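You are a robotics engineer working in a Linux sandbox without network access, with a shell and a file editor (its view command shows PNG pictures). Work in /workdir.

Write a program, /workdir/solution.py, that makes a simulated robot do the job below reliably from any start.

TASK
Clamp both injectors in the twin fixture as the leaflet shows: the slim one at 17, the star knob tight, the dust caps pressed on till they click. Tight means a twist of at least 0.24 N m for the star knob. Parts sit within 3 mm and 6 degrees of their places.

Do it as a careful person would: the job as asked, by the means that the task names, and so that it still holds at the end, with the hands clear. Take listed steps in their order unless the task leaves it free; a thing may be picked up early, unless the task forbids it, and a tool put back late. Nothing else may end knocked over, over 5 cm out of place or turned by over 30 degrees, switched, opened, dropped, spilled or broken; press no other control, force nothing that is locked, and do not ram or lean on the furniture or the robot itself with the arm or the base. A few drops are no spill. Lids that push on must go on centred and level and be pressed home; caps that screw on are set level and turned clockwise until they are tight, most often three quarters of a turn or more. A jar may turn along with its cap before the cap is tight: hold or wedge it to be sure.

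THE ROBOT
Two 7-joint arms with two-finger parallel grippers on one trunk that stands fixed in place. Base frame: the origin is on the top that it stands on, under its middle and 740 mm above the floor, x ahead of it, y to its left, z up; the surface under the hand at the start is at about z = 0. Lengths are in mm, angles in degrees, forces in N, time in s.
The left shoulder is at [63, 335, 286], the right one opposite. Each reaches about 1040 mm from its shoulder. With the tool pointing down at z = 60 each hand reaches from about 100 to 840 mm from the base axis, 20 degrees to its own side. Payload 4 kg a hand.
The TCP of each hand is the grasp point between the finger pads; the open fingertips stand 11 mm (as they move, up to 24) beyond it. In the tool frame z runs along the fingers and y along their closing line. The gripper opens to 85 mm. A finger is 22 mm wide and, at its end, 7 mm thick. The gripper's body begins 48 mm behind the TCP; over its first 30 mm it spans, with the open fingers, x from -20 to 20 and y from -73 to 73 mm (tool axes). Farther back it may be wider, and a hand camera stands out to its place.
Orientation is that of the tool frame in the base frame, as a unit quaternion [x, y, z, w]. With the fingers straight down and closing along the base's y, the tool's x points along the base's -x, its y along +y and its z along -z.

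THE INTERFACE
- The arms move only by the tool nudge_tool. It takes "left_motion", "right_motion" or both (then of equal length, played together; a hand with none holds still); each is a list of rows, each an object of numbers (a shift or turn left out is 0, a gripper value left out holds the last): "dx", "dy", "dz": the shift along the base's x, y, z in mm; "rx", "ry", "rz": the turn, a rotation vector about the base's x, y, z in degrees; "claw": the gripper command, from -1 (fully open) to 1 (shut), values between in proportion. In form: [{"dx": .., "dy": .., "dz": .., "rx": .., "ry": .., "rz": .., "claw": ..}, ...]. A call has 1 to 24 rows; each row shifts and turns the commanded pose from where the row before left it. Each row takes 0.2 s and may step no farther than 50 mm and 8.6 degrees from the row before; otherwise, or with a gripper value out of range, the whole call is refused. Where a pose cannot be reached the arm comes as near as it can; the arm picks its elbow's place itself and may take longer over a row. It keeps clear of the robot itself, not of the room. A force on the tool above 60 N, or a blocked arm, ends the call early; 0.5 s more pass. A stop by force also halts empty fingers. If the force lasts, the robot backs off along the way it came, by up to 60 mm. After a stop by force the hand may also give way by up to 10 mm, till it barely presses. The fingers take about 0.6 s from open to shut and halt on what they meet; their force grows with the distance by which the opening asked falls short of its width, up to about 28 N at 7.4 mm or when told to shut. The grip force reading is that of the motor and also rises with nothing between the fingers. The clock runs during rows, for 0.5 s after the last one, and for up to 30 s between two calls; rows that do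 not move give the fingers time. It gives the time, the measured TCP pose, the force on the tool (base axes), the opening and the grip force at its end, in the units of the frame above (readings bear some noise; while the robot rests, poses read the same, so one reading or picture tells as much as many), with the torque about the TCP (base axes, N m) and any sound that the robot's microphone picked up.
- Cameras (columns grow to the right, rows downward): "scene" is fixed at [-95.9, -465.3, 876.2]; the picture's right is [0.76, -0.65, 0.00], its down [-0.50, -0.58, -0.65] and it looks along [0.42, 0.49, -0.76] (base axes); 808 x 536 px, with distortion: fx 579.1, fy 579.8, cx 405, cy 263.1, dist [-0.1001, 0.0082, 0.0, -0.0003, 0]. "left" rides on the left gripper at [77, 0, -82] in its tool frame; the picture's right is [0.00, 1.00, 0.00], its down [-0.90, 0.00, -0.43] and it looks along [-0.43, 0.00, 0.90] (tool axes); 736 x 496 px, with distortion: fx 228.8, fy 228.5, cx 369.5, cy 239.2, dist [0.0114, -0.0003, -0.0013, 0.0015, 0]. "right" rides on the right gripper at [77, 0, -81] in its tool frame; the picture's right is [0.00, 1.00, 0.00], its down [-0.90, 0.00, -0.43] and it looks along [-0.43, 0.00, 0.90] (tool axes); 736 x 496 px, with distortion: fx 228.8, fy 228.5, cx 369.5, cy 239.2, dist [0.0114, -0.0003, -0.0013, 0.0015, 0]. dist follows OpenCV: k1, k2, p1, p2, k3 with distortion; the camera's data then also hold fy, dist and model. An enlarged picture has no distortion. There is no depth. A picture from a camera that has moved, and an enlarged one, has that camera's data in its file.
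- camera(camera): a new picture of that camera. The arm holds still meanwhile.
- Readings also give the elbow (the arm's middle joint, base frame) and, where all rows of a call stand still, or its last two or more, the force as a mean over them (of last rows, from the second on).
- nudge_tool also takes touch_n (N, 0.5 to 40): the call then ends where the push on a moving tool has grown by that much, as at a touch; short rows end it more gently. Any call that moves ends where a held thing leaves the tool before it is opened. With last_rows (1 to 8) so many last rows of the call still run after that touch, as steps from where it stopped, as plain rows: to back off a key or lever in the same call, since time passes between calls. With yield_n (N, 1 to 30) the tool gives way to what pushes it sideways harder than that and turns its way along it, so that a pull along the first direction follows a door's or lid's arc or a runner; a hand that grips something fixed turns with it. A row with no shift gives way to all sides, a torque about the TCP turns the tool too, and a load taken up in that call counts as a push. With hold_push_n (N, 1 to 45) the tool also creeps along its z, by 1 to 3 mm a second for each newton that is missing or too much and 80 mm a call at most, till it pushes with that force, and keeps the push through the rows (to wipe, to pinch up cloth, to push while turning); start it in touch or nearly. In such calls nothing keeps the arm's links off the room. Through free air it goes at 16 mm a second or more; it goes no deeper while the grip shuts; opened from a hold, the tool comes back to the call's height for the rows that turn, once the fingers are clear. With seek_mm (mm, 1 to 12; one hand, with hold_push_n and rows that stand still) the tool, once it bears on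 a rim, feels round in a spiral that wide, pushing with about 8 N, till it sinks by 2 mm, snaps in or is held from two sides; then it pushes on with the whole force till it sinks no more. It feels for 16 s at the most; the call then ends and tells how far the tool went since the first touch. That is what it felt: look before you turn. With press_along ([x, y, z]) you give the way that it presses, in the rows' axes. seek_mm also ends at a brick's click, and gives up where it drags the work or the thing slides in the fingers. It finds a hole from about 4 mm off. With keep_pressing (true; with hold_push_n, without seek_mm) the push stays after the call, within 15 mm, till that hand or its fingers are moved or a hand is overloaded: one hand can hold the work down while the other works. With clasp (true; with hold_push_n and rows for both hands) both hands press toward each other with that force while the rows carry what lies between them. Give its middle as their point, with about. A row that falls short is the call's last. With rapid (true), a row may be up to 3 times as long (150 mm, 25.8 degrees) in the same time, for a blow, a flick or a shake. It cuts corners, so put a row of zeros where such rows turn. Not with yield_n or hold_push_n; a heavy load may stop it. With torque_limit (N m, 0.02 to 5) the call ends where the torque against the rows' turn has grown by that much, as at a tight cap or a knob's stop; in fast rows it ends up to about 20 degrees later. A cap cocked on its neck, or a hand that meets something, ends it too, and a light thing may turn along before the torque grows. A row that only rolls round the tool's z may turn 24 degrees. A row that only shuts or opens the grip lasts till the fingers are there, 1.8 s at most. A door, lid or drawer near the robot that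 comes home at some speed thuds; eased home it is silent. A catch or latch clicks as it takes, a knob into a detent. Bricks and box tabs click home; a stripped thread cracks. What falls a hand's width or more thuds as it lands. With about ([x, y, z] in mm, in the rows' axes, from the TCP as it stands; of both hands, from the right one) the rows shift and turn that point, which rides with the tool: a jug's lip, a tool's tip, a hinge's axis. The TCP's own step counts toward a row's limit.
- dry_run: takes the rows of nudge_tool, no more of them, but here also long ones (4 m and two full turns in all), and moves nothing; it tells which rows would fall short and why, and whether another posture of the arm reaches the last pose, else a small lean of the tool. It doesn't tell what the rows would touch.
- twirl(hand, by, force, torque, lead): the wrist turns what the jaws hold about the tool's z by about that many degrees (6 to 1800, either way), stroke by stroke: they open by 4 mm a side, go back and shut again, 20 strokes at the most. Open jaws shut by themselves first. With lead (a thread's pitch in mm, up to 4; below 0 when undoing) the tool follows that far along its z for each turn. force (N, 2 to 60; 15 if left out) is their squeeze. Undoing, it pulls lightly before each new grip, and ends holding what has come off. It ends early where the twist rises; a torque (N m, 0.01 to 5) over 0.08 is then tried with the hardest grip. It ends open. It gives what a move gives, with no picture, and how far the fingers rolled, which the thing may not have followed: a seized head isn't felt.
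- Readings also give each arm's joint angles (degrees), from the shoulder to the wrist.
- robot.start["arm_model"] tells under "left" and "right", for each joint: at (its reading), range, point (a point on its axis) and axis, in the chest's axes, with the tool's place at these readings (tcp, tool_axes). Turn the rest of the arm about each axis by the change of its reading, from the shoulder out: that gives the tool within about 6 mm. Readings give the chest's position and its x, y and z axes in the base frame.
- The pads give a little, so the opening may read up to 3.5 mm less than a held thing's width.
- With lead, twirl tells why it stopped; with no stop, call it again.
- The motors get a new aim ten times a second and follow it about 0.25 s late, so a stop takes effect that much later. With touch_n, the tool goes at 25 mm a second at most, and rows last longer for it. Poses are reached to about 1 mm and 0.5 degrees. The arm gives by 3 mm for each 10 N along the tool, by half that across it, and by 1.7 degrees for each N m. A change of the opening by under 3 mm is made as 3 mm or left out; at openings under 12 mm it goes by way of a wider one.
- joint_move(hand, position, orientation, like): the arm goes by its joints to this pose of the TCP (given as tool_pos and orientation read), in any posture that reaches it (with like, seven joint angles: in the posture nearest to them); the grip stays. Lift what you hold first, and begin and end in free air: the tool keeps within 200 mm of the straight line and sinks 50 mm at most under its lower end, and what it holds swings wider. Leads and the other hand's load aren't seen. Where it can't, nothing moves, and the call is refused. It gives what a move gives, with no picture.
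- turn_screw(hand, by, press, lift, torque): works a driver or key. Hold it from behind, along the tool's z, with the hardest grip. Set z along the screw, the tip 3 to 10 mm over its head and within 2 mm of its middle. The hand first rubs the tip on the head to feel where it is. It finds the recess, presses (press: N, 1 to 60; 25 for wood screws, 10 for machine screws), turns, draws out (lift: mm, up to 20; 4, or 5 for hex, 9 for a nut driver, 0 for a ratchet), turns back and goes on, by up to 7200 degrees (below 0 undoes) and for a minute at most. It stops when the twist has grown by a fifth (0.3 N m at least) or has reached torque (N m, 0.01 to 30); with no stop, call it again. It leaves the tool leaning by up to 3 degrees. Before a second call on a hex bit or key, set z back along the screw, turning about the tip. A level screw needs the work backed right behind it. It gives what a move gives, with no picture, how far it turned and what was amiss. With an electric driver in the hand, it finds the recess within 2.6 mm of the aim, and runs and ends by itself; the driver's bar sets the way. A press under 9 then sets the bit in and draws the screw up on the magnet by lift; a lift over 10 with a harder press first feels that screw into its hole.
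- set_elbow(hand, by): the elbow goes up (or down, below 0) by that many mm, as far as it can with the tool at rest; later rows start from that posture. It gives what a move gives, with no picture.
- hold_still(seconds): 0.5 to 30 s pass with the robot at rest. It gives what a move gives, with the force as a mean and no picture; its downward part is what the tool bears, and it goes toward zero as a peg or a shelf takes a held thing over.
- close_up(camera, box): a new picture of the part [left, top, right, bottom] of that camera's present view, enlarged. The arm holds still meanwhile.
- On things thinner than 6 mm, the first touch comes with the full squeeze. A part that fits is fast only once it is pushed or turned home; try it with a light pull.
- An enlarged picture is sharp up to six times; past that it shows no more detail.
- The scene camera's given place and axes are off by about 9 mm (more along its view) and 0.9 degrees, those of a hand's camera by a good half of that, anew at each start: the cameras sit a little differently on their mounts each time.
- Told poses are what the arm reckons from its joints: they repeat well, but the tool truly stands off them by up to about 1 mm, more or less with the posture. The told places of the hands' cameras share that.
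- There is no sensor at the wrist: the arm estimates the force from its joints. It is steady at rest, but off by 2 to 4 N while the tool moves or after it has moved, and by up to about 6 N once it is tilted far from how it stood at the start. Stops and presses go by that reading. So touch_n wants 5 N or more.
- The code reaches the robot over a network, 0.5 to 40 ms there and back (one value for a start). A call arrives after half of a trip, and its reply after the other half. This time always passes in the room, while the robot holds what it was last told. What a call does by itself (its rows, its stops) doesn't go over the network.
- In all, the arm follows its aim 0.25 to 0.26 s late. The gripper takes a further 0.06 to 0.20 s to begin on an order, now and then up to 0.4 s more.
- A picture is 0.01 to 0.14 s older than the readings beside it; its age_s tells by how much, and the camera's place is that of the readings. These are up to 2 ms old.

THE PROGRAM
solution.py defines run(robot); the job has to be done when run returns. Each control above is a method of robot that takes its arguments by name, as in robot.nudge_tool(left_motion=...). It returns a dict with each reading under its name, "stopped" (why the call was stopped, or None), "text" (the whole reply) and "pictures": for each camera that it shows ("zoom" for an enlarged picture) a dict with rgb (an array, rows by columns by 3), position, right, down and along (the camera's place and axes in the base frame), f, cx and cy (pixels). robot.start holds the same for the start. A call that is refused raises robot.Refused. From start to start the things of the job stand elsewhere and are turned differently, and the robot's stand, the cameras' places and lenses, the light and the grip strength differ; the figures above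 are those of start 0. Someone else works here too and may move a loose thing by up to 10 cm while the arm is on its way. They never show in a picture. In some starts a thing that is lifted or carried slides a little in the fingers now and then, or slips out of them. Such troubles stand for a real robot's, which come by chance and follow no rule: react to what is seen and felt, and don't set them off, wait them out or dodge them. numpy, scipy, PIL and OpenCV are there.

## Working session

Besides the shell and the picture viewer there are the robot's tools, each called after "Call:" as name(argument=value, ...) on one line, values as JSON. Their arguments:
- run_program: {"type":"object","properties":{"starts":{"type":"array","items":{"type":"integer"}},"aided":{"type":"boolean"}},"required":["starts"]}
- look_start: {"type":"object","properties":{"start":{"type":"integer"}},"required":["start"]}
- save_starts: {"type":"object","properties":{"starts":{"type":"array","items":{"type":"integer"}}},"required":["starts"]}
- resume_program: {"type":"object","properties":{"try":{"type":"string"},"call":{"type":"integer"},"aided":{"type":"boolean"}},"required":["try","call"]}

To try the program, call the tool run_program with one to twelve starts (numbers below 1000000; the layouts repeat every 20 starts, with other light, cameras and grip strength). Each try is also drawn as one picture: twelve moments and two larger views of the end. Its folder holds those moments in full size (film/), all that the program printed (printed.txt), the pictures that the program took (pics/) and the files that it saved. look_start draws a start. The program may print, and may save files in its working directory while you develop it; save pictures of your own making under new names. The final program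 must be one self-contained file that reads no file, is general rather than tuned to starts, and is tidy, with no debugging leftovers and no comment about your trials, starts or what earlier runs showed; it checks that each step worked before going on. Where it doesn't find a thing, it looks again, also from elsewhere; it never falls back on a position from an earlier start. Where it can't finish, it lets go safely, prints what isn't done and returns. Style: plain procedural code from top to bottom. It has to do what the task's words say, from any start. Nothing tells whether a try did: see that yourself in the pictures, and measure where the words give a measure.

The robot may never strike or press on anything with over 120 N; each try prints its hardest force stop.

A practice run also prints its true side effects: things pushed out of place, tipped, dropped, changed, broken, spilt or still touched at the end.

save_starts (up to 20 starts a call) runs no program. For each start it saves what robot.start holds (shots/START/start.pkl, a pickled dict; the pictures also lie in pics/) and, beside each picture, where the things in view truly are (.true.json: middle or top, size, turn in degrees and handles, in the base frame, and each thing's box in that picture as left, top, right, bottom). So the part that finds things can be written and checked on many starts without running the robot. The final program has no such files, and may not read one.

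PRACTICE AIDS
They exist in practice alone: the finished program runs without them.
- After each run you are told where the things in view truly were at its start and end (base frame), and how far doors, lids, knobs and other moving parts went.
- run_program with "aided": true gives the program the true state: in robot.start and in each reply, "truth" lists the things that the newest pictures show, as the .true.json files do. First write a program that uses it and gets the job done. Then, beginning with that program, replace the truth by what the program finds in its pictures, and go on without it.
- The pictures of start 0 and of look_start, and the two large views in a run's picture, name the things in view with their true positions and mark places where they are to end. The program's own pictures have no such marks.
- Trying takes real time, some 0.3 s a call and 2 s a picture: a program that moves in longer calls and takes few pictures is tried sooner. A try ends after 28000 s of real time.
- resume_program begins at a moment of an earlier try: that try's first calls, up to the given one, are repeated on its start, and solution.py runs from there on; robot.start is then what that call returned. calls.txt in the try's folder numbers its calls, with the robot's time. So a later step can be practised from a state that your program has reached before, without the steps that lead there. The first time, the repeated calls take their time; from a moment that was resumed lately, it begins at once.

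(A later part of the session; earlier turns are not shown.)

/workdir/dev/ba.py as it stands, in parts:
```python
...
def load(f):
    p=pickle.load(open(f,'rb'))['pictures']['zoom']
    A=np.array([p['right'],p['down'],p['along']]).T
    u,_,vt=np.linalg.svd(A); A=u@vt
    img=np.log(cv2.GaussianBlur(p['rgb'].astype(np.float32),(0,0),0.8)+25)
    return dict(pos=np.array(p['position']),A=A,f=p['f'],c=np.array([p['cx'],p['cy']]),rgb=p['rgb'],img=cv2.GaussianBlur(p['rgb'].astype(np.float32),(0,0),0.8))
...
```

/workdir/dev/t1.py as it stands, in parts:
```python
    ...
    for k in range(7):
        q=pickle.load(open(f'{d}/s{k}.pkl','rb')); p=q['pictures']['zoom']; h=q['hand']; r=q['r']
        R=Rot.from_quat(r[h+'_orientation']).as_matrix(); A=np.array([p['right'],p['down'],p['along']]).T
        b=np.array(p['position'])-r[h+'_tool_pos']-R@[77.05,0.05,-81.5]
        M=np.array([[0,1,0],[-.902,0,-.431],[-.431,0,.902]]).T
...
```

View /workdir/pics/m1.png

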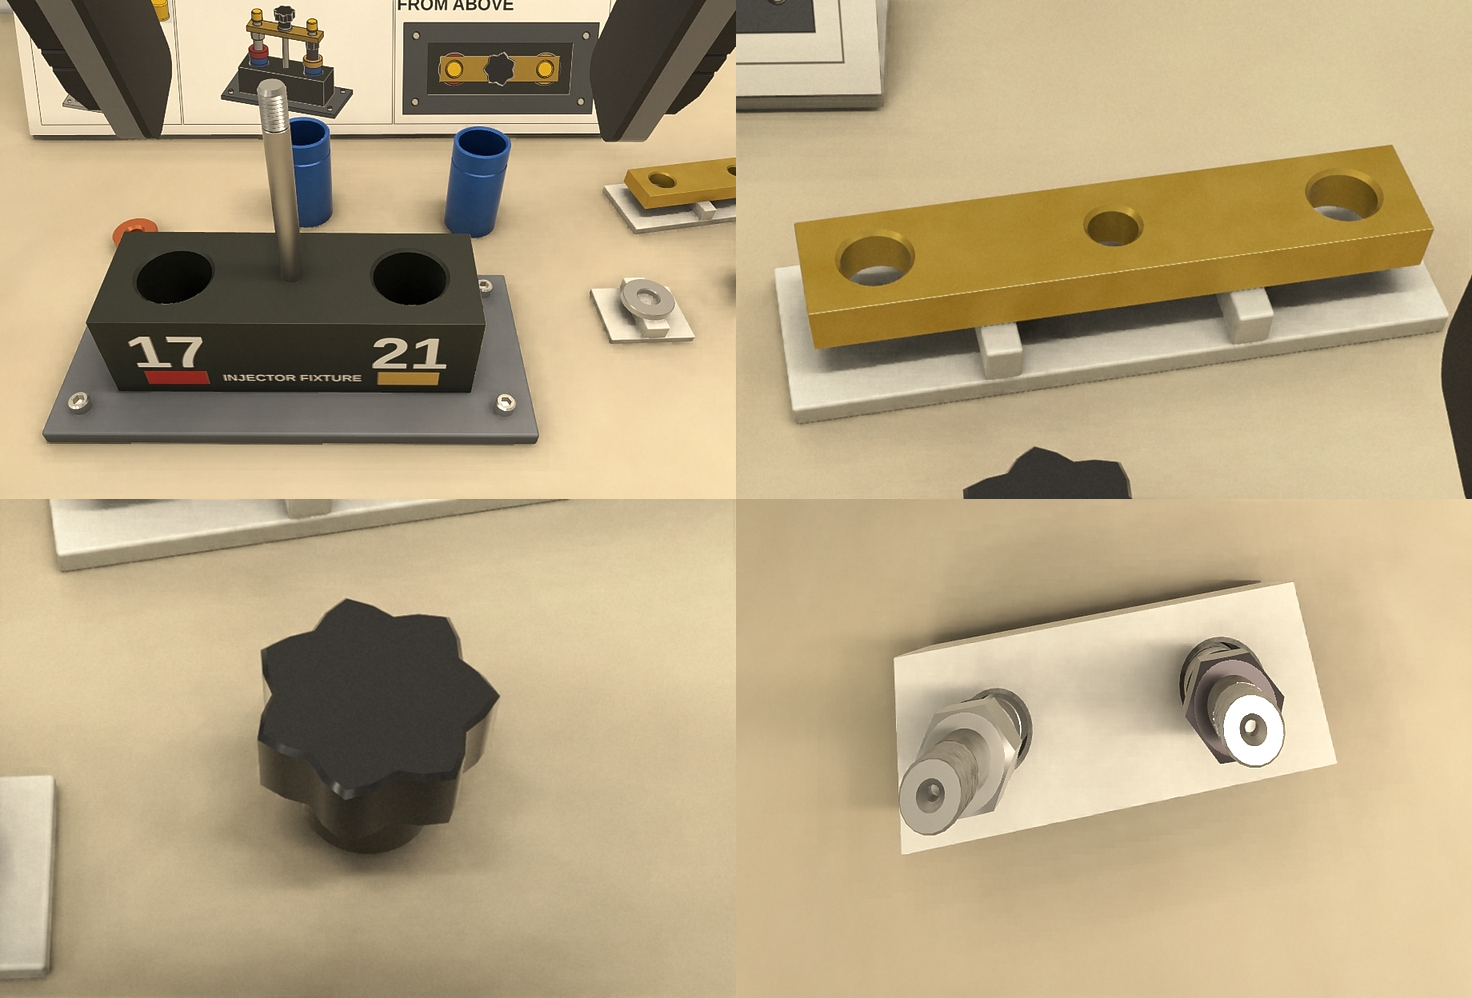

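```bash
mkdir -p /workdir/dev/src && cd /workdir && cat > dev/src/a_shapes.py <<'E'
"""Clamps two injectors in the twin fixture, step by step as its leaflet shows.

The hand cameras are first calibrated on the fixture. Each part is then found by
its colour, measured by fitting its outline, carried over, measured again in the
fingers, lowered until it touches, and checked in its seat.

Lengths are in mm and angles in degrees. A pose is a pair (position, rotation matrix).
"""
import itertools

import cv2
import numpy as np
from scipy import ndimage
from scipy.spatial.transform import Rotation

# ---------------------------------------------------------------- geometry

UP = np.array([0.0, 0.0, 1.0])
LEVEL = np.eye(3)


def turn(x=0.0, y=0.0, z=0.0):
    """The rotation matrix of a rotation vector."""
    return Rotation.from_rotvec([x, y, z], degrees=True).as_matrix()


def turn_vector(rotation):
    return Rotation.from_matrix(rotation).as_rotvec(degrees=True)


def unit(vectors):
    return vectors / np.maximum(np.linalg.norm(vectors, axis=-1, keepdims=True), 1e-9)


def heading(vector):
    return np.degrees(np.arctan2(vector[1], vector[0]))


def angle_between(a, b):
    return np.degrees(np.arccos(np.clip(unit(a) @ unit(b), -1, 1)))


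def standing(x, y, z=0.0, yaw=0.0):
    return np.array([x, y, z], float), turn(z=yaw)


def compose(outer, inner):
    return outer[0] + outer[1] @ inner[0], outer[1] @ inner[1]


def inverse(pose):
    return -pose[1].T @ pose[0], pose[1].T


def shifted(pose, shift):
    return pose[0] + shift, pose[1]


def to_world(pose, points):
    return points @ pose[1].T + pose[0]


def to_local(pose, points):
    return (points - pose[0]) @ pose[1]


# ---------------------------------------------------------------- shapes
# A shape holds samples along its sharp edges (point and direction), the round walls
# whose outline depends on the view, and the solids that can hide an edge.

def join(*shapes):
    return {key: [item for shape in shapes for item in shape.get(key, [])]
            for key in ("edges", "walls", "lathes", "boxes")}


def circle(radius, z, x=0.0, y=0.0):
    angles = np.linspace(0, 2 * np.pi, int(np.clip(radius * 4, 16, 56)), endpoint=False)
    cos, sin = np.cos(angles), np.sin(angles)
    return {"edges": [(x + radius * c, y + radius * s, z, -s, c, 0) for c, s in zip(cos, sin)]}


def segment(start, end, spacing):
    start, end = np.array(start, float), np.array(end, float)
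    count = max(1, int(np.linalg.norm(end - start) / spacing))
    return {"edges": [(*(start + (end - start) * (i + 0.5) / count), *unit(end - start)) for i in range(count)]}


def polygon(corners, z, spacing):
    return join(*[segment((*a, z), (*b, z), spacing) for a, b in zip(corners, np.roll(corners, -1, 0))])


def lathe(outer, inner=((0, 0),), x=0.0, y=0.0, smooth=()):
    """A turned solid from its outer and inner (radius, z) profiles, both from the bottom up."""
    rims = [circle(r, z, x, y) for r, z in (*outer, *inner) if r > 0 and (r, z) not in smooth]
    walls = [(x, y, a[0], a[1], b[1]) for a, b in zip(outer, outer[1:]) if a[0] == b[0] and b[1] - a[1] > 2]
    return join(*rims, {"walls": walls, "lathes": [(x, y, np.array(outer, float), np.array(inner, float))]})


def solid(low, high):
    return {"boxes": [(np.array(low, float), np.array(high, float))]}


def block(length, width, bottom, top, x=0.0, spacing=4.0):
    corners = np.array([(1, 1), (-1, 1), (-1, -1), (1, -1)]) * (length / 2, width / 2) + (x, 0)
    return join(polygon(corners, top, spacing), polygon(corners, bottom, spacing),
                *[segment((*c, bottom), (*c, top), spacing) for c in corners],
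                solid((*corners[2], bottom), (*corners[0], top)))


def star(radii, z):
    angles = np.arange(7 * len(radii)) * 2 * np.pi / (7 * len(radii))
    return polygon(np.c_[np.cos(angles), np.sin(angles)] * np.tile(radii, 7)[:, None], z, 1.6)


def sleeve(bore):
    return lathe([(11.7, 0), (12.7, 1), (12.7, 20), (17, 20), (17, 31.2), (16.2, 32)],
                 [(bore, 0), (bore, 30.5), (bore + 1.5, 32)])


def injector(body):
    nut = [(11.5, 73), (11.5, 88)]
    return lathe([(2, 0), (3.5, 2), (3.5, 18), (body, 18), (body, 73), *nut, (7, 88), (7, 119.2), (6.2, 120)],
                 [(0, 110), (1.5, 110), (1.5, 118.5), (3, 120)], smooth=[*nut, (1.5, 110)])


BORE_OFFSET = 52.0
STUD = lathe([(5, 58), (5, 149), (4, 150)])
FIXTURE = join(block(220, 100, 0.8, 7.2, spacing=6), block(164, 56, 8, 58), STUD,
               circle(17.75, 58, BORE_OFFSET), circle(17.75, 58, -BORE_OFFSET))
RACK = block(124, 48, 0, 52)
PERCH = join(block(44, 36, 0, 4, spacing=3), block(12, 34, 4, 12, spacing=3))
REST = join(block(150, 44, 0, 5), solid((-30, -22, 5), (30, 22, 13)))
SHAPES = {
    "chamber": lathe([(14.8, 0), (16, 1.2), (16, 49.5), (16, 59.2), (15.2, 60)],
                     [(8, 0), (8, 29), (13, 29), (13, 58.6), (14.4, 60)]),
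    "ring": lathe([(11.7, 0), (12.5, 0.8), (12.5, 9.2), (11.7, 10)], [(4, 0), (4, 8.5), (5.5, 10)]),
    "narrow sleeve": sleeve(8.8),
    "wide sleeve": sleeve(10.8),
    "slim injector": injector(8.5),
    "thick injector": injector(10.5),
    "bridge": join(block(136, 28, 0, 10, spacing=3), circle(6.5, 10), circle(9.5, 10, 52), circle(9.5, 10, -52)),
    "washer": lathe([(12, 0), (12.5, 0.5), (12.5, 3.5), (12, 4)], [(5.3, 0), (5.3, 3.5), (5.8, 4)]),
    "knob": join(star([17.8, 16.2, 14.6, 16.2], 29), star([17.8, 16.2, 14.6, 16.2], 16),
                 lathe([(10, 0), (10, 16), (14.5, 16), (14.5, 30)], smooth=[(14.5, 16), (14.5, 30)])),
    "cap": lathe([(10, 0), (10, 1.2), (9.2, 1.2), (9.2, 14.8), (8, 16)]),
}


def is_inside(shape, points, skin=0.15):
    """Which of the points, given in the shape's frame, lie within its solids."""
    inside = np.zeros(points.shape[:-1], bool)
    for low, high in shape["boxes"]:
        inside |= ((points > low + skin) & (points < high - skin)).all(-1)
    for x, y, outer, inner in shape["lathes"]:
        radius, z = np.hypot(points[..., 0] - x, points[..., 1] - y), points[..., 2]
        inside |= ((z > outer[0, 1] + skin) & (z < outer[-1, 1] - skin)
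                   & (radius < np.interp(z, outer[:, 1], outer[:, 0]) - skin)
                   & (radius > np.interp(z, inner[:, 1], inner[:, 0]) + skin))
    return inside


def fingertip(width):
    """How far the fingertips stand beyond the TCP at an opening."""
    return 11 + 13 * (np.sqrt(57.1 ** 2 - (width / 2 - 4.9) ** 2) - 43) / 13.9


def gripper(width):
    """The hand as boxes in the tool frame."""
    tip, half = fingertip(width), width / 2
    boxes = [solid((-37, -42, -170), (37, 42, -52)), solid((-55, -15, -125), (-30, 15, -78)),
             solid((38, -46, -165), (80, 46, -140)), solid((-46, -46, -350), (46, 46, -170))]
    for near, far, thick, back, front in ((half, half + 7, 11, tip - 6, tip), (half, half + 14, 11, tip - 38, tip - 6),
                                          (min(half + 4, 14), max(half + 33, 48), 19.5, -80, tip - 34)):
        boxes += [solid((-thick, near, back), (thick, far, front)), solid((-thick, -far, back), (thick, -near, front))]
    return join(*boxes)


E
cat > dev/src/b_fit.py <<'E'
# ---------------------------------------------------------------- fitting shapes to pictures
# A view holds a picture, its camera's pose and lens, and the hand that shows in it.

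def project(view, points):
    local = to_local(view["camera"], points)
    return local[..., :2] / np.maximum(local[..., 2:], 1.0) * view["f"] + view["centre"]


def in_frame(view, pixels, margin=2.0):
    size = np.array(view["rgb"].shape[1::-1])
    return ((pixels > margin) & (pixels < size - 1 - margin)).all(-1)


def sample(image, pixels):
    flat = pixels.reshape(-1, pixels.shape[-2], 2).astype(np.float32)
    values = cv2.remap(image, flat, None, cv2.INTER_LINEAR, borderMode=cv2.BORDER_REPLICATE)
    return values.reshape(pixels.shape[:-1] + image.shape[2:])


def scale_at(view, point):
    """Pixels for each mm near a point."""
    return view["f"] / np.linalg.norm(point - view["camera"][0])


def is_seen(view, points, screens=()):
    """Which points lie in the picture with neither the hand nor one of the screens in front."""
    eye = view["camera"][0]
    seen = in_frame(view, project(view, points))
    rays = points[:, None] + unit(eye - points)[:, None] * np.geomspace(0.7, 200, 64)[:, None]
    for shape, pose in screens:
        seen &= ~is_inside(shape, to_local(pose, rays)).any(1)
    rays = eye + unit(points - eye)[:, None] * np.arange(50.0, 150.0, 3.0)[:, None]
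    in_front = np.linalg.norm(rays - eye, axis=2) < np.linalg.norm(points - eye, axis=1)[:, None]
    return seen & ~(is_inside(view["hand"], to_local(view["tool"], rays)) & in_front).any(1)


def outline(view, shape, pose, screens=()):
    """The edge samples of a shape that the view can show, in the shape's frame."""
    eye = to_local(pose, view["camera"][0])
    edges = list(shape["edges"])
    for x, y, radius, bottom, top in shape["walls"]:
        toward = np.arctan2(eye[1] - y, eye[0] - x)
        spread = np.arccos(radius / max(np.hypot(eye[0] - x, eye[1] - y), radius))
        for angle in (toward - spread, toward + spread):
            side = (x + radius * np.cos(angle), y + radius * np.sin(angle))
            edges += segment((*side, bottom), (*side, top), 2.5)["edges"]
    edges = np.array(edges)
    return edges[is_seen(view, to_world(pose, edges[:, :3]), [(shape, pose), *screens])]


def edge_pixels(view, edges, pose):
    """Where edge samples fall in a picture, and their normals there."""
    pixels = project(view, to_world(pose, edges[:, :3]))
    along = unit(project(view, to_world(pose, edges[:, :3] + 0.1 * edges[:, 3:])) - pixels)
    return pixels, along[:, ::-1] * (1, -1)


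def edge_field(view, blur):
    """For each pixel, the doubled angle of its edge as a vector of length 0 (flat) to 1 (clear)."""
    blur = round(max(blur, 0.7) * 2) / 2
    if blur not in view["fields"]:
        smooth = cv2.GaussianBlur(view["log"], (0, 0), max(0.7, blur / 2))
        dy, dx = np.gradient(smooth, axis=(0, 1))
        xx, yy, xy = [cv2.GaussianBlur((a * b).sum(2), (0, 0), blur / 2) for a, b in ((dx, dx), (dy, dy), (dx, dy))]
        view["fields"][blur] = np.dstack([xx - yy, 2 * xy]) / (xx + yy + (0.035 / max(blur, 1.5)) ** 2)[..., None]
    return view["fields"][blur]


def match(view, edges, pose, shifts, blur):
    """How well the picture's edges run along the samples, summed, for each shift of the pose."""
    normals = edge_pixels(view, edges, pose)[1]
    doubled = np.c_[normals[:, 0] ** 2 - normals[:, 1] ** 2, 2 * normals[:, 0] * normals[:, 1]]
    pixels = project(view, to_world(pose, edges[:, :3]) + shifts[:, None])
    return (sample(edge_field(view, blur), pixels) * doubled).sum((1, 2))


def agreement(views, shape, pose, screens=()):
    """The mean match of a shape's edges at a pose (1 at best, about 0 by chance) and their number."""
    total, count = 0.0, 0
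    for view in views:
        edges = outline(view, shape, pose, screens)
        if len(edges):
            total += match(view, edges, pose, np.zeros((1, 3)), scale_at(view, pose[0]) * 0.25)[0]
            count += len(edges)
    return total / max(count, 20), count


def grid(spans, step, axes=LEVEL):
    """All shifts along three axes within their spans."""
    steps = [np.arange(-int(span / step), int(span / step) + 1) * step for span in spans]
    return np.array(list(itertools.product(*steps)), float) @ axes.T


def search(views, shape, poses, shifts, step, screens=()):
    """The best match among the given poses, each tried with all shifts."""
    best = (-1.0, poses[0])
    for pose in poses:
        total, count = np.zeros(len(shifts)), 0
        for view in views:
            edges = outline(view, shape, pose, screens)
            edges = edges[::1 + len(edges) // 160]
            if len(edges):
                total += match(view, edges, pose, shifts, scale_at(view, pose[0]) * step * 0.6)
                count += len(edges)
        if total.max() / max(count, 20) > best[0]:
            best = (total.max() / max(count, 20), shifted(pose, shifts[total.argmax()]))
    return best[1]


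def nearest_edges(view, pixels, normals, reach):
    """The strongest edge within reach along each normal, and whether there is one."""
    offsets = np.arange(-reach - 1.5, reach + 1.51, 0.5)
    across = pixels[:, None] + normals[:, None] * offsets[:, None]
    along = normals[:, None, ::-1] * (1, -1)
    profile = sum(sample(view["log"], across + k * along) for k in (-2, -1, 0, 1, 2)) / 5
    slope, offsets = np.linalg.norm(profile[:, 2:] - profile[:, :-2], axis=2), offsets[1:-1]
    index = np.argmax((slope * np.exp(-(offsets / reach) ** 2))[:, 1:-1], 1) + 1
    before, peak, after = [slope[np.arange(len(index)), index + k] for k in (-1, 0, 1)]
    fine = np.clip(0.25 * (before - after) / np.minimum(before - 2 * peak + after, -1e-6), -0.5, 0.5)
    found = (peak >= 0.97 * np.maximum(before, after)) & (peak > 0.015)
    return pixels + normals * (offsets[index] + fine)[:, None], found


def solve(misfit, values, doubts, tolerance):
    """Robust least squares for values that are expected to be 0, give or take their doubts."""
    free = np.flatnonzero(doubts)
    values = values.copy()
    for _ in range(3):
        errors = misfit(values)
        slopes = np.array([(misfit(values + 1e-3 * np.eye(len(values))[i]) - errors) / 1e-3 for i in free])
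        weights = 1 / (tolerance ** 2 + errors ** 2) / 8
        stiffness = 1 / doubts[free] ** 2
        values[free] -= np.linalg.solve((slopes * weights) @ slopes.T + np.diag(stiffness),
                                        slopes @ (weights * errors) + stiffness * values[free])
    return values


def adjusted(pose, values, axes=LEVEL):
    """A pose shifted along and turned about the given axes by six values."""
    return pose[0] + axes @ values[:3], turn(*(axes @ values[3:6])) @ pose[1]


def refine(views, shape, pose, doubts, reach, screens=(), axes=LEVEL):
    """Draws a shape onto the edges that lie within reach (mm) of its own."""
    values, doubts = np.zeros(6), np.array(doubts, float)
    for share in (1.0, 0.6, 0.35, 0.25):
        now, pairs = adjusted(pose, values, axes), []
        for view in views:
            edges = outline(view, shape, now, screens)
            if len(edges):
                pixels, normals = edge_pixels(view, edges, now)
                span = max(1.5, reach * share * scale_at(view, pose[0]))
                targets, found = nearest_edges(view, pixels, normals, span)
                pairs.append((view, edges[found, :3], targets[found], normals[found] / span))
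        if not pairs:
            break

        def misfit(trial):
            moved = adjusted(pose, trial, axes)
            return np.concatenate([((project(view, to_world(moved, points)) - targets) * normals).sum(1)
                                   for view, points, targets, normals in pairs])

        values = solve(misfit, values, doubts, 0.3)
    return adjusted(pose, values, axes)


E
cat > dev/vt.py <<'E'
import sys,pickle,glob,time
src=''.join(open(f).read() for f in sorted(glob.glob('/workdir/dev/src/[a-z]_*.py')))
exec(compile(src,'core','exec'))
np.set_printoptions(precision=2,suppress=True,linewidth=200)
def oldview(f,X=None,fs=0):
    q=pickle.load(open(f,'rb')); p=q['pictures']['zoom']; h=q['hand']; r=q['r']
    A=np.array([p['right'],p['down'],p['along']]).T; u,_,vt=np.linalg.svd(A); A=u@vt
    cam=(np.array(p['position']),A)
    if X is not None: cam=compose(cam,(np.array(X[:3]),turn(*X[3:])))
    return dict(rgb=p['rgb'],log=np.log(cv2.GaussianBlur(p['rgb'].astype(np.float32),(0,0),0.8)+25),camera=cam,f=p['f']*(1+fs),centre=np.array([p['cx'],p['cy']]),fields={},
       tool=(np.array(r[h+'_tool_pos']),Rot_(r[h+'_orientation'])),hand=gripper(r[h+'_width']),r=r,side=h)
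def Rot_(q): return Rotation.from_quat(q).as_matrix()
def overlay(view,items,screens=(),crop=None,zoom=1,text=''):
    im=(255*(view['rgb']/255)**.75).astype(np.uint8)[:,:,::-1].copy()
    if zoom!=1: im=cv2.resize(im,None,fx=zoom,fy=zoom,interpolation=cv2.INTER_CUBIC)
    for k,(shape,pose) in enumerate(items):
        e=outline(view,shape,pose,screens)
        if not len(e): continue
        for u in (project(view,to_world(pose,e[:,:3]))+.5)*zoom-.5: cv2.circle(im,(int(u[0]*16),int(u[1]*16)),16,[(0,255,0),(255,0,255),(255,255,0)][k%3],-1,cv2.LINE_AA,4)
    if crop is not None:
        u=project(view,np.array(crop[0],float))*zoom; s=crop[1]*scale_at(view,np.array(crop[0],float))*zoom
        im=cv2.warpAffine(im,np.array([[1,0,s-u[0]],[0,1,s-u[1]]],float)*(crop[2]/2/s),(crop[2],crop[2]),flags=cv2.INTER_AREA)
    im=np.ascontiguousarray(im[::-1,::-1]); cv2.putText(im,text,(4,16),0,.5,(255,0,255),1,cv2.LINE_AA)
    return im
def sheet(ims,cols,name='/workdir/pics/m1.png'):
    ims=list(ims)
    while len(ims)%cols: ims.append(0*ims[0])
    cv2.imwrite(name,np.vstack([np.hstack(ims[i:i+cols]) for i in range(0,len(ims),cols)]))
XL=[2.8,-1.07,-5.29,-0.07,-0.13,-0.35]
E
cat > dev/t2.py <<'E'
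exec(open('/workdir/dev/vt.py').read())
T=[('007_start0/a_ch1','chamber',(446,49,0),30),('007_start0/c_r1','ring',(386,150,0),5),('009_start0/f_nar','narrow sleeve',(171,-96,0),20),('009_start0/g_wide','wide sleeve',(235,-213,0),20),('009_start0/h_slim','slim injector',(301,367,4),90),('009_start0/i_thick','thick injector',(313,300,4),90),('010_start0/j_bridge','bridge',(462,-222,13),10),('010_start0/k_washer','washer',(361,-135,12),0),('010_start0/l_knob','knob',(378,-209,0),20),('011_start0/m_cap1','cap',(293,-279,0),8)]
ims=[]
for f,k,p,zc in T:
    v=oldview(f'runs/{f}_hover.pkl',XL,-.003); t0=time.time()
    p=np.r_[v['tool'][0][:2],p[2]-1.5]
    yaws={'knob':range(0,51,4),'bridge':range(-85,-72,2)}.get(k,[0])
    pose=search([v],SHAPES[k],[standing(*p,y) for y in yaws],grid((6,6,0),1),1)
    pose=refine([v],SHAPES[k],pose,(3,3,2,0,0,5*(len(yaws)>1)),1.2)
    print(k,v['side'],pose[0]-p,heading(pose[1][:,0]).round(1),np.round(agreement([v],SHAPES[k],pose),2),round(time.time()-t0,2))
    ims.append(overlay(v,[(SHAPES[k],pose)],crop=(pose[0]+[0,0,zc],26,490),zoom=1.5,text=k))
sheet(ims,4)
E
python3 dev/t2.py
```

```text
chamber left [-0.16 -0.12  1.67] 0.0 [  0.74 353.  ] 0.12
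ring left [-0.98  0.85  3.85] 0.0 [  0.91 171.  ] 0.09
narrow sleeve left [-0.88 -0.8   3.28] 0.0 [  0.67 248.  ] 0.11
wide sleeve left [-0.74 -0.96  1.5 ] 0.0 [  0.65 270.  ] 0.1
slim injector left [ 0.03 -0.47  0.98] 0.0 [  0.53 185.  ] 0.09
thick injector left [-0.13  0.32  0.65] 0.0 [  0.61 193.  ] 0.09
bridge left [ 0.09 -0.11 -0.11] -79.2 [ 0.97 74.  ] 0.11
washer left [-1.62 -0.34  4.  ] 0.0 [  0.67 180.  ] 0.08
knob left [-1.21  0.32  1.96] 12.5 [  0.47 112.  ] 0.13
cap left [ 0.37 -0.12  0.11] 0.0 [  0.89 143.  ] 0.07
```

View /workdir/pics/m1.png

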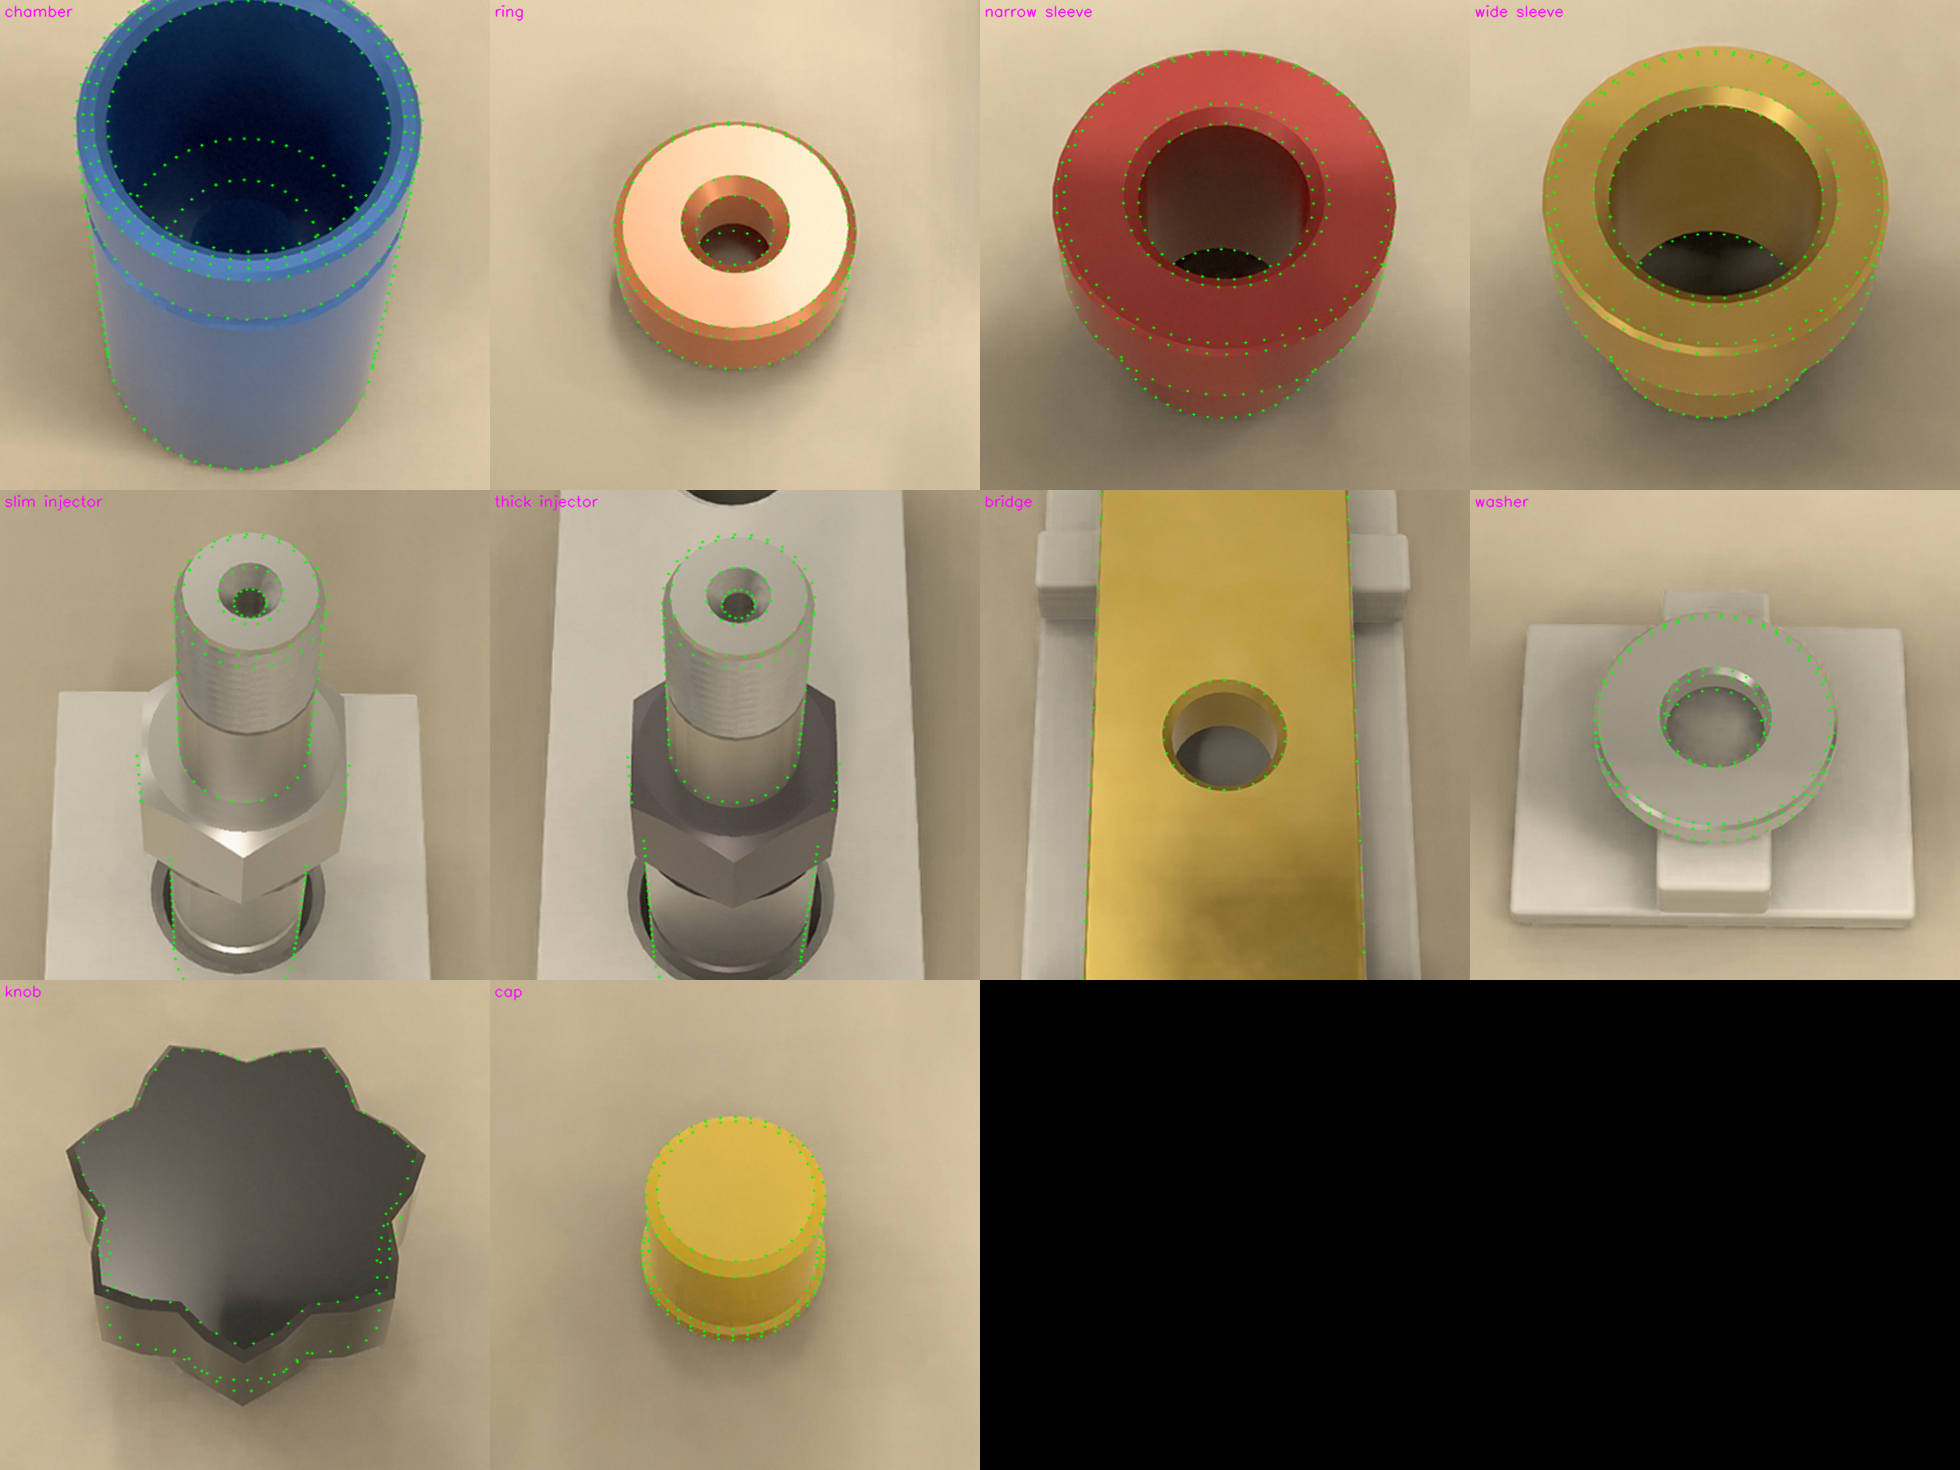

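```bash
cd /workdir && cat > dev/t3.py <<'E'
exec(open('/workdir/dev/vt.py').read())
M={
'chamber':(lambda a:lathe([(a[0]-1.2,0),(a[0],a[1]),(a[0],a[2]),(a[0],a[3]),(a[4],60)],[(a[5],0),(a[5],a[6]),(a[7],60)],smooth=[(a[5],0)]),[16,1.2,49.5,59,15.1,13.2,58.8,14.3],['007_start0/a_ch1','007_start0/b_ch2'],0,30),
'ring':(lambda a:lathe([(a[3],0),(a[0],a[1]),(a[0],a[2]),(a[3],10)],[(a[6],0),(a[4],a[7]),(a[4],a[5]),(a[6],10)]),[12.8,.8,9.2,12,4.1,8.5,5.6,1.5],['007_start0/c_r1','009_start0/e_r2'],0,5),
'narrow sleeve':(lambda a:lathe([(a[0]-1.2,0),(a[0],a[1]),(a[0],20),(a[2],20),(a[2],a[3]),(a[4],32)],[(a[5],0),(a[5],a[6]),(a[7],32)]),[12.7,1.2,17.5,31.3,16.8,8.8,30.7,10.3],['009_start0/f_nar'],0,20),
'wide sleeve':(lambda a:lathe([(a[0]-1.2,0),(a[0],a[1]),(a[0],20),(a[2],20),(a[2],a[3]),(a[4],32)],[(a[5],0),(a[5],a[6]),(a[7],32)]),[12.7,1.2,17.5,31.3,16.8,10.9,30.7,12.3],['009_start0/g_wide'],0,20),
'injector':(lambda a:join(lathe([(10.8,73),(10.8,a[0]),(a[1],a[0]),(a[1],a[2]),(a[1],a[3]),(a[4],120)],[(0,110),(a[5],110),(a[5],a[6]),(a[7],120)],smooth=[(10.8,73),(10.8,a[0]),(a[5],110)]),circle(a[8],a[0])),[87.5,6.9,103.5,119.2,6.2,1.5,118.3,2.9,10.4],['009_start0/h_slim','009_start0/i_thick'],4,100),
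'washer':(lambda a:lathe([(a[3],0),(a[0],a[1]),(a[0],a[2]),(a[3],4)],[(a[6],0),(a[4],a[7]),(a[4],a[5]),(a[6],4)]),[12.7,.5,3.5,12.2,5.4,3.5,6,.5],['010_start0/k_washer'],12,0),
'knob':(lambda a:join(star(a[[0,1,2,1]],a[3]),star(a[[0,1,2,1]]-a[6],30),star(a[[0,1,2,1]],a[4]),lathe([(a[5],0),(a[5],16),(14.5,16),(14.5,30)],smooth=[(14.5,16),(14.5,30),(a[5],16)])),[19,16.7,14.9,29,16,10,1],['010_start0/l_knob'],0,20),
'cap':(lambda a:lathe([(a[0],0),(a[0],a[1]),(a[2],a[1]),(a[2],a[3]),(a[4],16)]),[10,1.2,9.2,14.8,8],['011_start0/m_cap1','011_start0/n_cap2'],0,8),
}
ims=[]
for k,(mk,a0,fs,z,zc) in M.items():
    a0=np.array(a0,float); V=[];P=[]
    for f in fs:
        for t in ('hover','shut'):
            v=oldview(f'runs/{f}_{t}.pkl',XL,-.003); p=np.r_[v['tool'][0][:2],z-1.5]
            yaws={'knob':range(0,51,3)}.get(k,[0])
            pose=search([v],mk(a0),[standing(*p,y) for y in yaws],grid((4,4,0),.5),.5)
            V.append(v);P.append(refine([v],mk(a0),pose,(3,3,0,0,0,5*(len(yaws)>1)),.8))
    n=len(a0); x=np.zeros(n+3*len(V)+1); doubts=np.r_[[.3]*n,[1,1,2*(k=='knob')]*len(V),.5]
    def ps(x,i): return adjusted(P[i],np.r_[x[n+3*i:n+3*i+2],x[-1],0,0,x[n+3*i+2]])
    # fixed sample counts: interpolate edges linearly in the parameters
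    def edges_all(a,v,pose):
        s=mk(a); eye=to_local(pose,v['camera'][0]); e=list(s['edges'])
        return np.array(e),s
    for reach in (.6,.45,.35,.3,.25,.25):
        a=a0+x[:n]; E0,s=edges_all(a,V[0],P[0]); D=[]
        for j in range(n):
            for h in (1e-5,-1e-5):
                E1=edges_all(a+h*np.eye(n)[j],V[0],P[0])[0]
                if E1.shape==E0.shape: D.append((E1-E0)[:,:3]/h); break
        D=np.array(D); xs=x.copy(); obs=[]
        for i,v in enumerate(V):
            pose=ps(x,i); vis=is_seen(v,to_world(pose,E0[:,:3]),[(s,pose)]); px,nr=edge_pixels(v,E0,pose); sp=reach*scale_at(v,pose[0]); tg,ok=nearest_edges(v,px,nr,sp); obs.append((vis&ok,tg,nr/sp))
        def mis(y):
            E=E0[:,:3]+np.tensordot(y[:n]-xs[:n],D,1)
            return np.concatenate([((project(v,to_world(ps(y,i),E))-o[1])*o[2]).sum(1)[o[0]] for i,(v,o) in enumerate(zip(V,obs))])
        x=solve(mis,x,doubts,.15)
    print(k,(a0+x[:n]).round(2).tolist(),'dz',x[-1].round(2),[ (ps(x,i)[0]-V[i]['tool'][0])[:2].round(2).tolist() for i in range(len(V))],[round(agreement([v],mk(a0+x[:n]),ps(x,i))[0],2) for i,v in enumerate(V)])
    for i in (0,1): ims.append(overlay(V[i],[(mk(a0+x[:n]),ps(x,i))],crop=(ps(x,i)[0]+[0,0,zc],25 if k!='chamber' else 36,480),zoom=1.5,text=k))
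sheet(ims,4)
E
python3 dev/t3.py
```

```text
chamber [15.96, 0.99, 49.71, 59.3, 15.38, 13.2, 58.99, 14.24] dz 0.64 [[0.09, -0.16], [-0.15, -0.33], [-0.63, -1.52], [0.33, -0.46]] [np.float64(0.88), np.float64(0.89), np.float64(0.88), np.float64(0.83)]
ring [12.92, 0.88, 8.94, 11.94, 4.14, 8.4, 5.75, 1.5] dz 0.24 [[-1.05, -0.93], [-0.01, -1.17], [-2.41, -0.72], [0.11, -0.05]] [np.float64(0.94), np.float64(0.89), np.float64(0.84), np.float64(0.88)]
narrow sleeve [13.05, 0.9, 17.55, 31.31, 16.97, 8.84, 30.57, 10.27] dz -0.43 [[0.86, -0.67], [0.81, -0.58]] [np.float64(0.87), np.float64(0.87)]
wide sleeve [13.0, 0.99, 17.48, 31.29, 16.91, 10.8, 30.52, 12.22] dz 0.43 [[-0.0, -0.92], [0.73, -0.57]] [np.float64(0.87), np.float64(0.88)]
injector [87.18, 6.87, 103.54, 119.23, 6.23, 1.48, 118.22, 2.88, 10.38] dz 0.42 [[-0.08, 0.09], [-0.44, -0.26], [-0.09, 0.26], [-0.35, 0.27]] [np.float64(0.66), np.float64(0.64), np.float64(0.67), np.float64(0.7)]
washer [12.92, 0.18, 3.33, 12.59, 5.36, 3.35, 5.96, 0.54] dz 0.35 [[0.33, -0.38], [0.16, -0.38]] [np.float64(0.71), np.float64(0.79)]
knob [18.84, 16.89, 15.03, 29.1, 16.17, 9.98, 0.88] dz 0.0 [[-1.47, 0.82], [-0.49, 1.18]] [np.float64(0.58), np.float64(0.48)]
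cap [10.09, 1.57, 9.2, 14.66, 8.06] dz 0.07 [[0.39, -0.07], [-0.31, -0.16], [0.14, -0.51], [-0.34, 0.23]] [np.float64(0.9), np.float64(0.83), np.float64(0.86), np.float64(0.83)]
```

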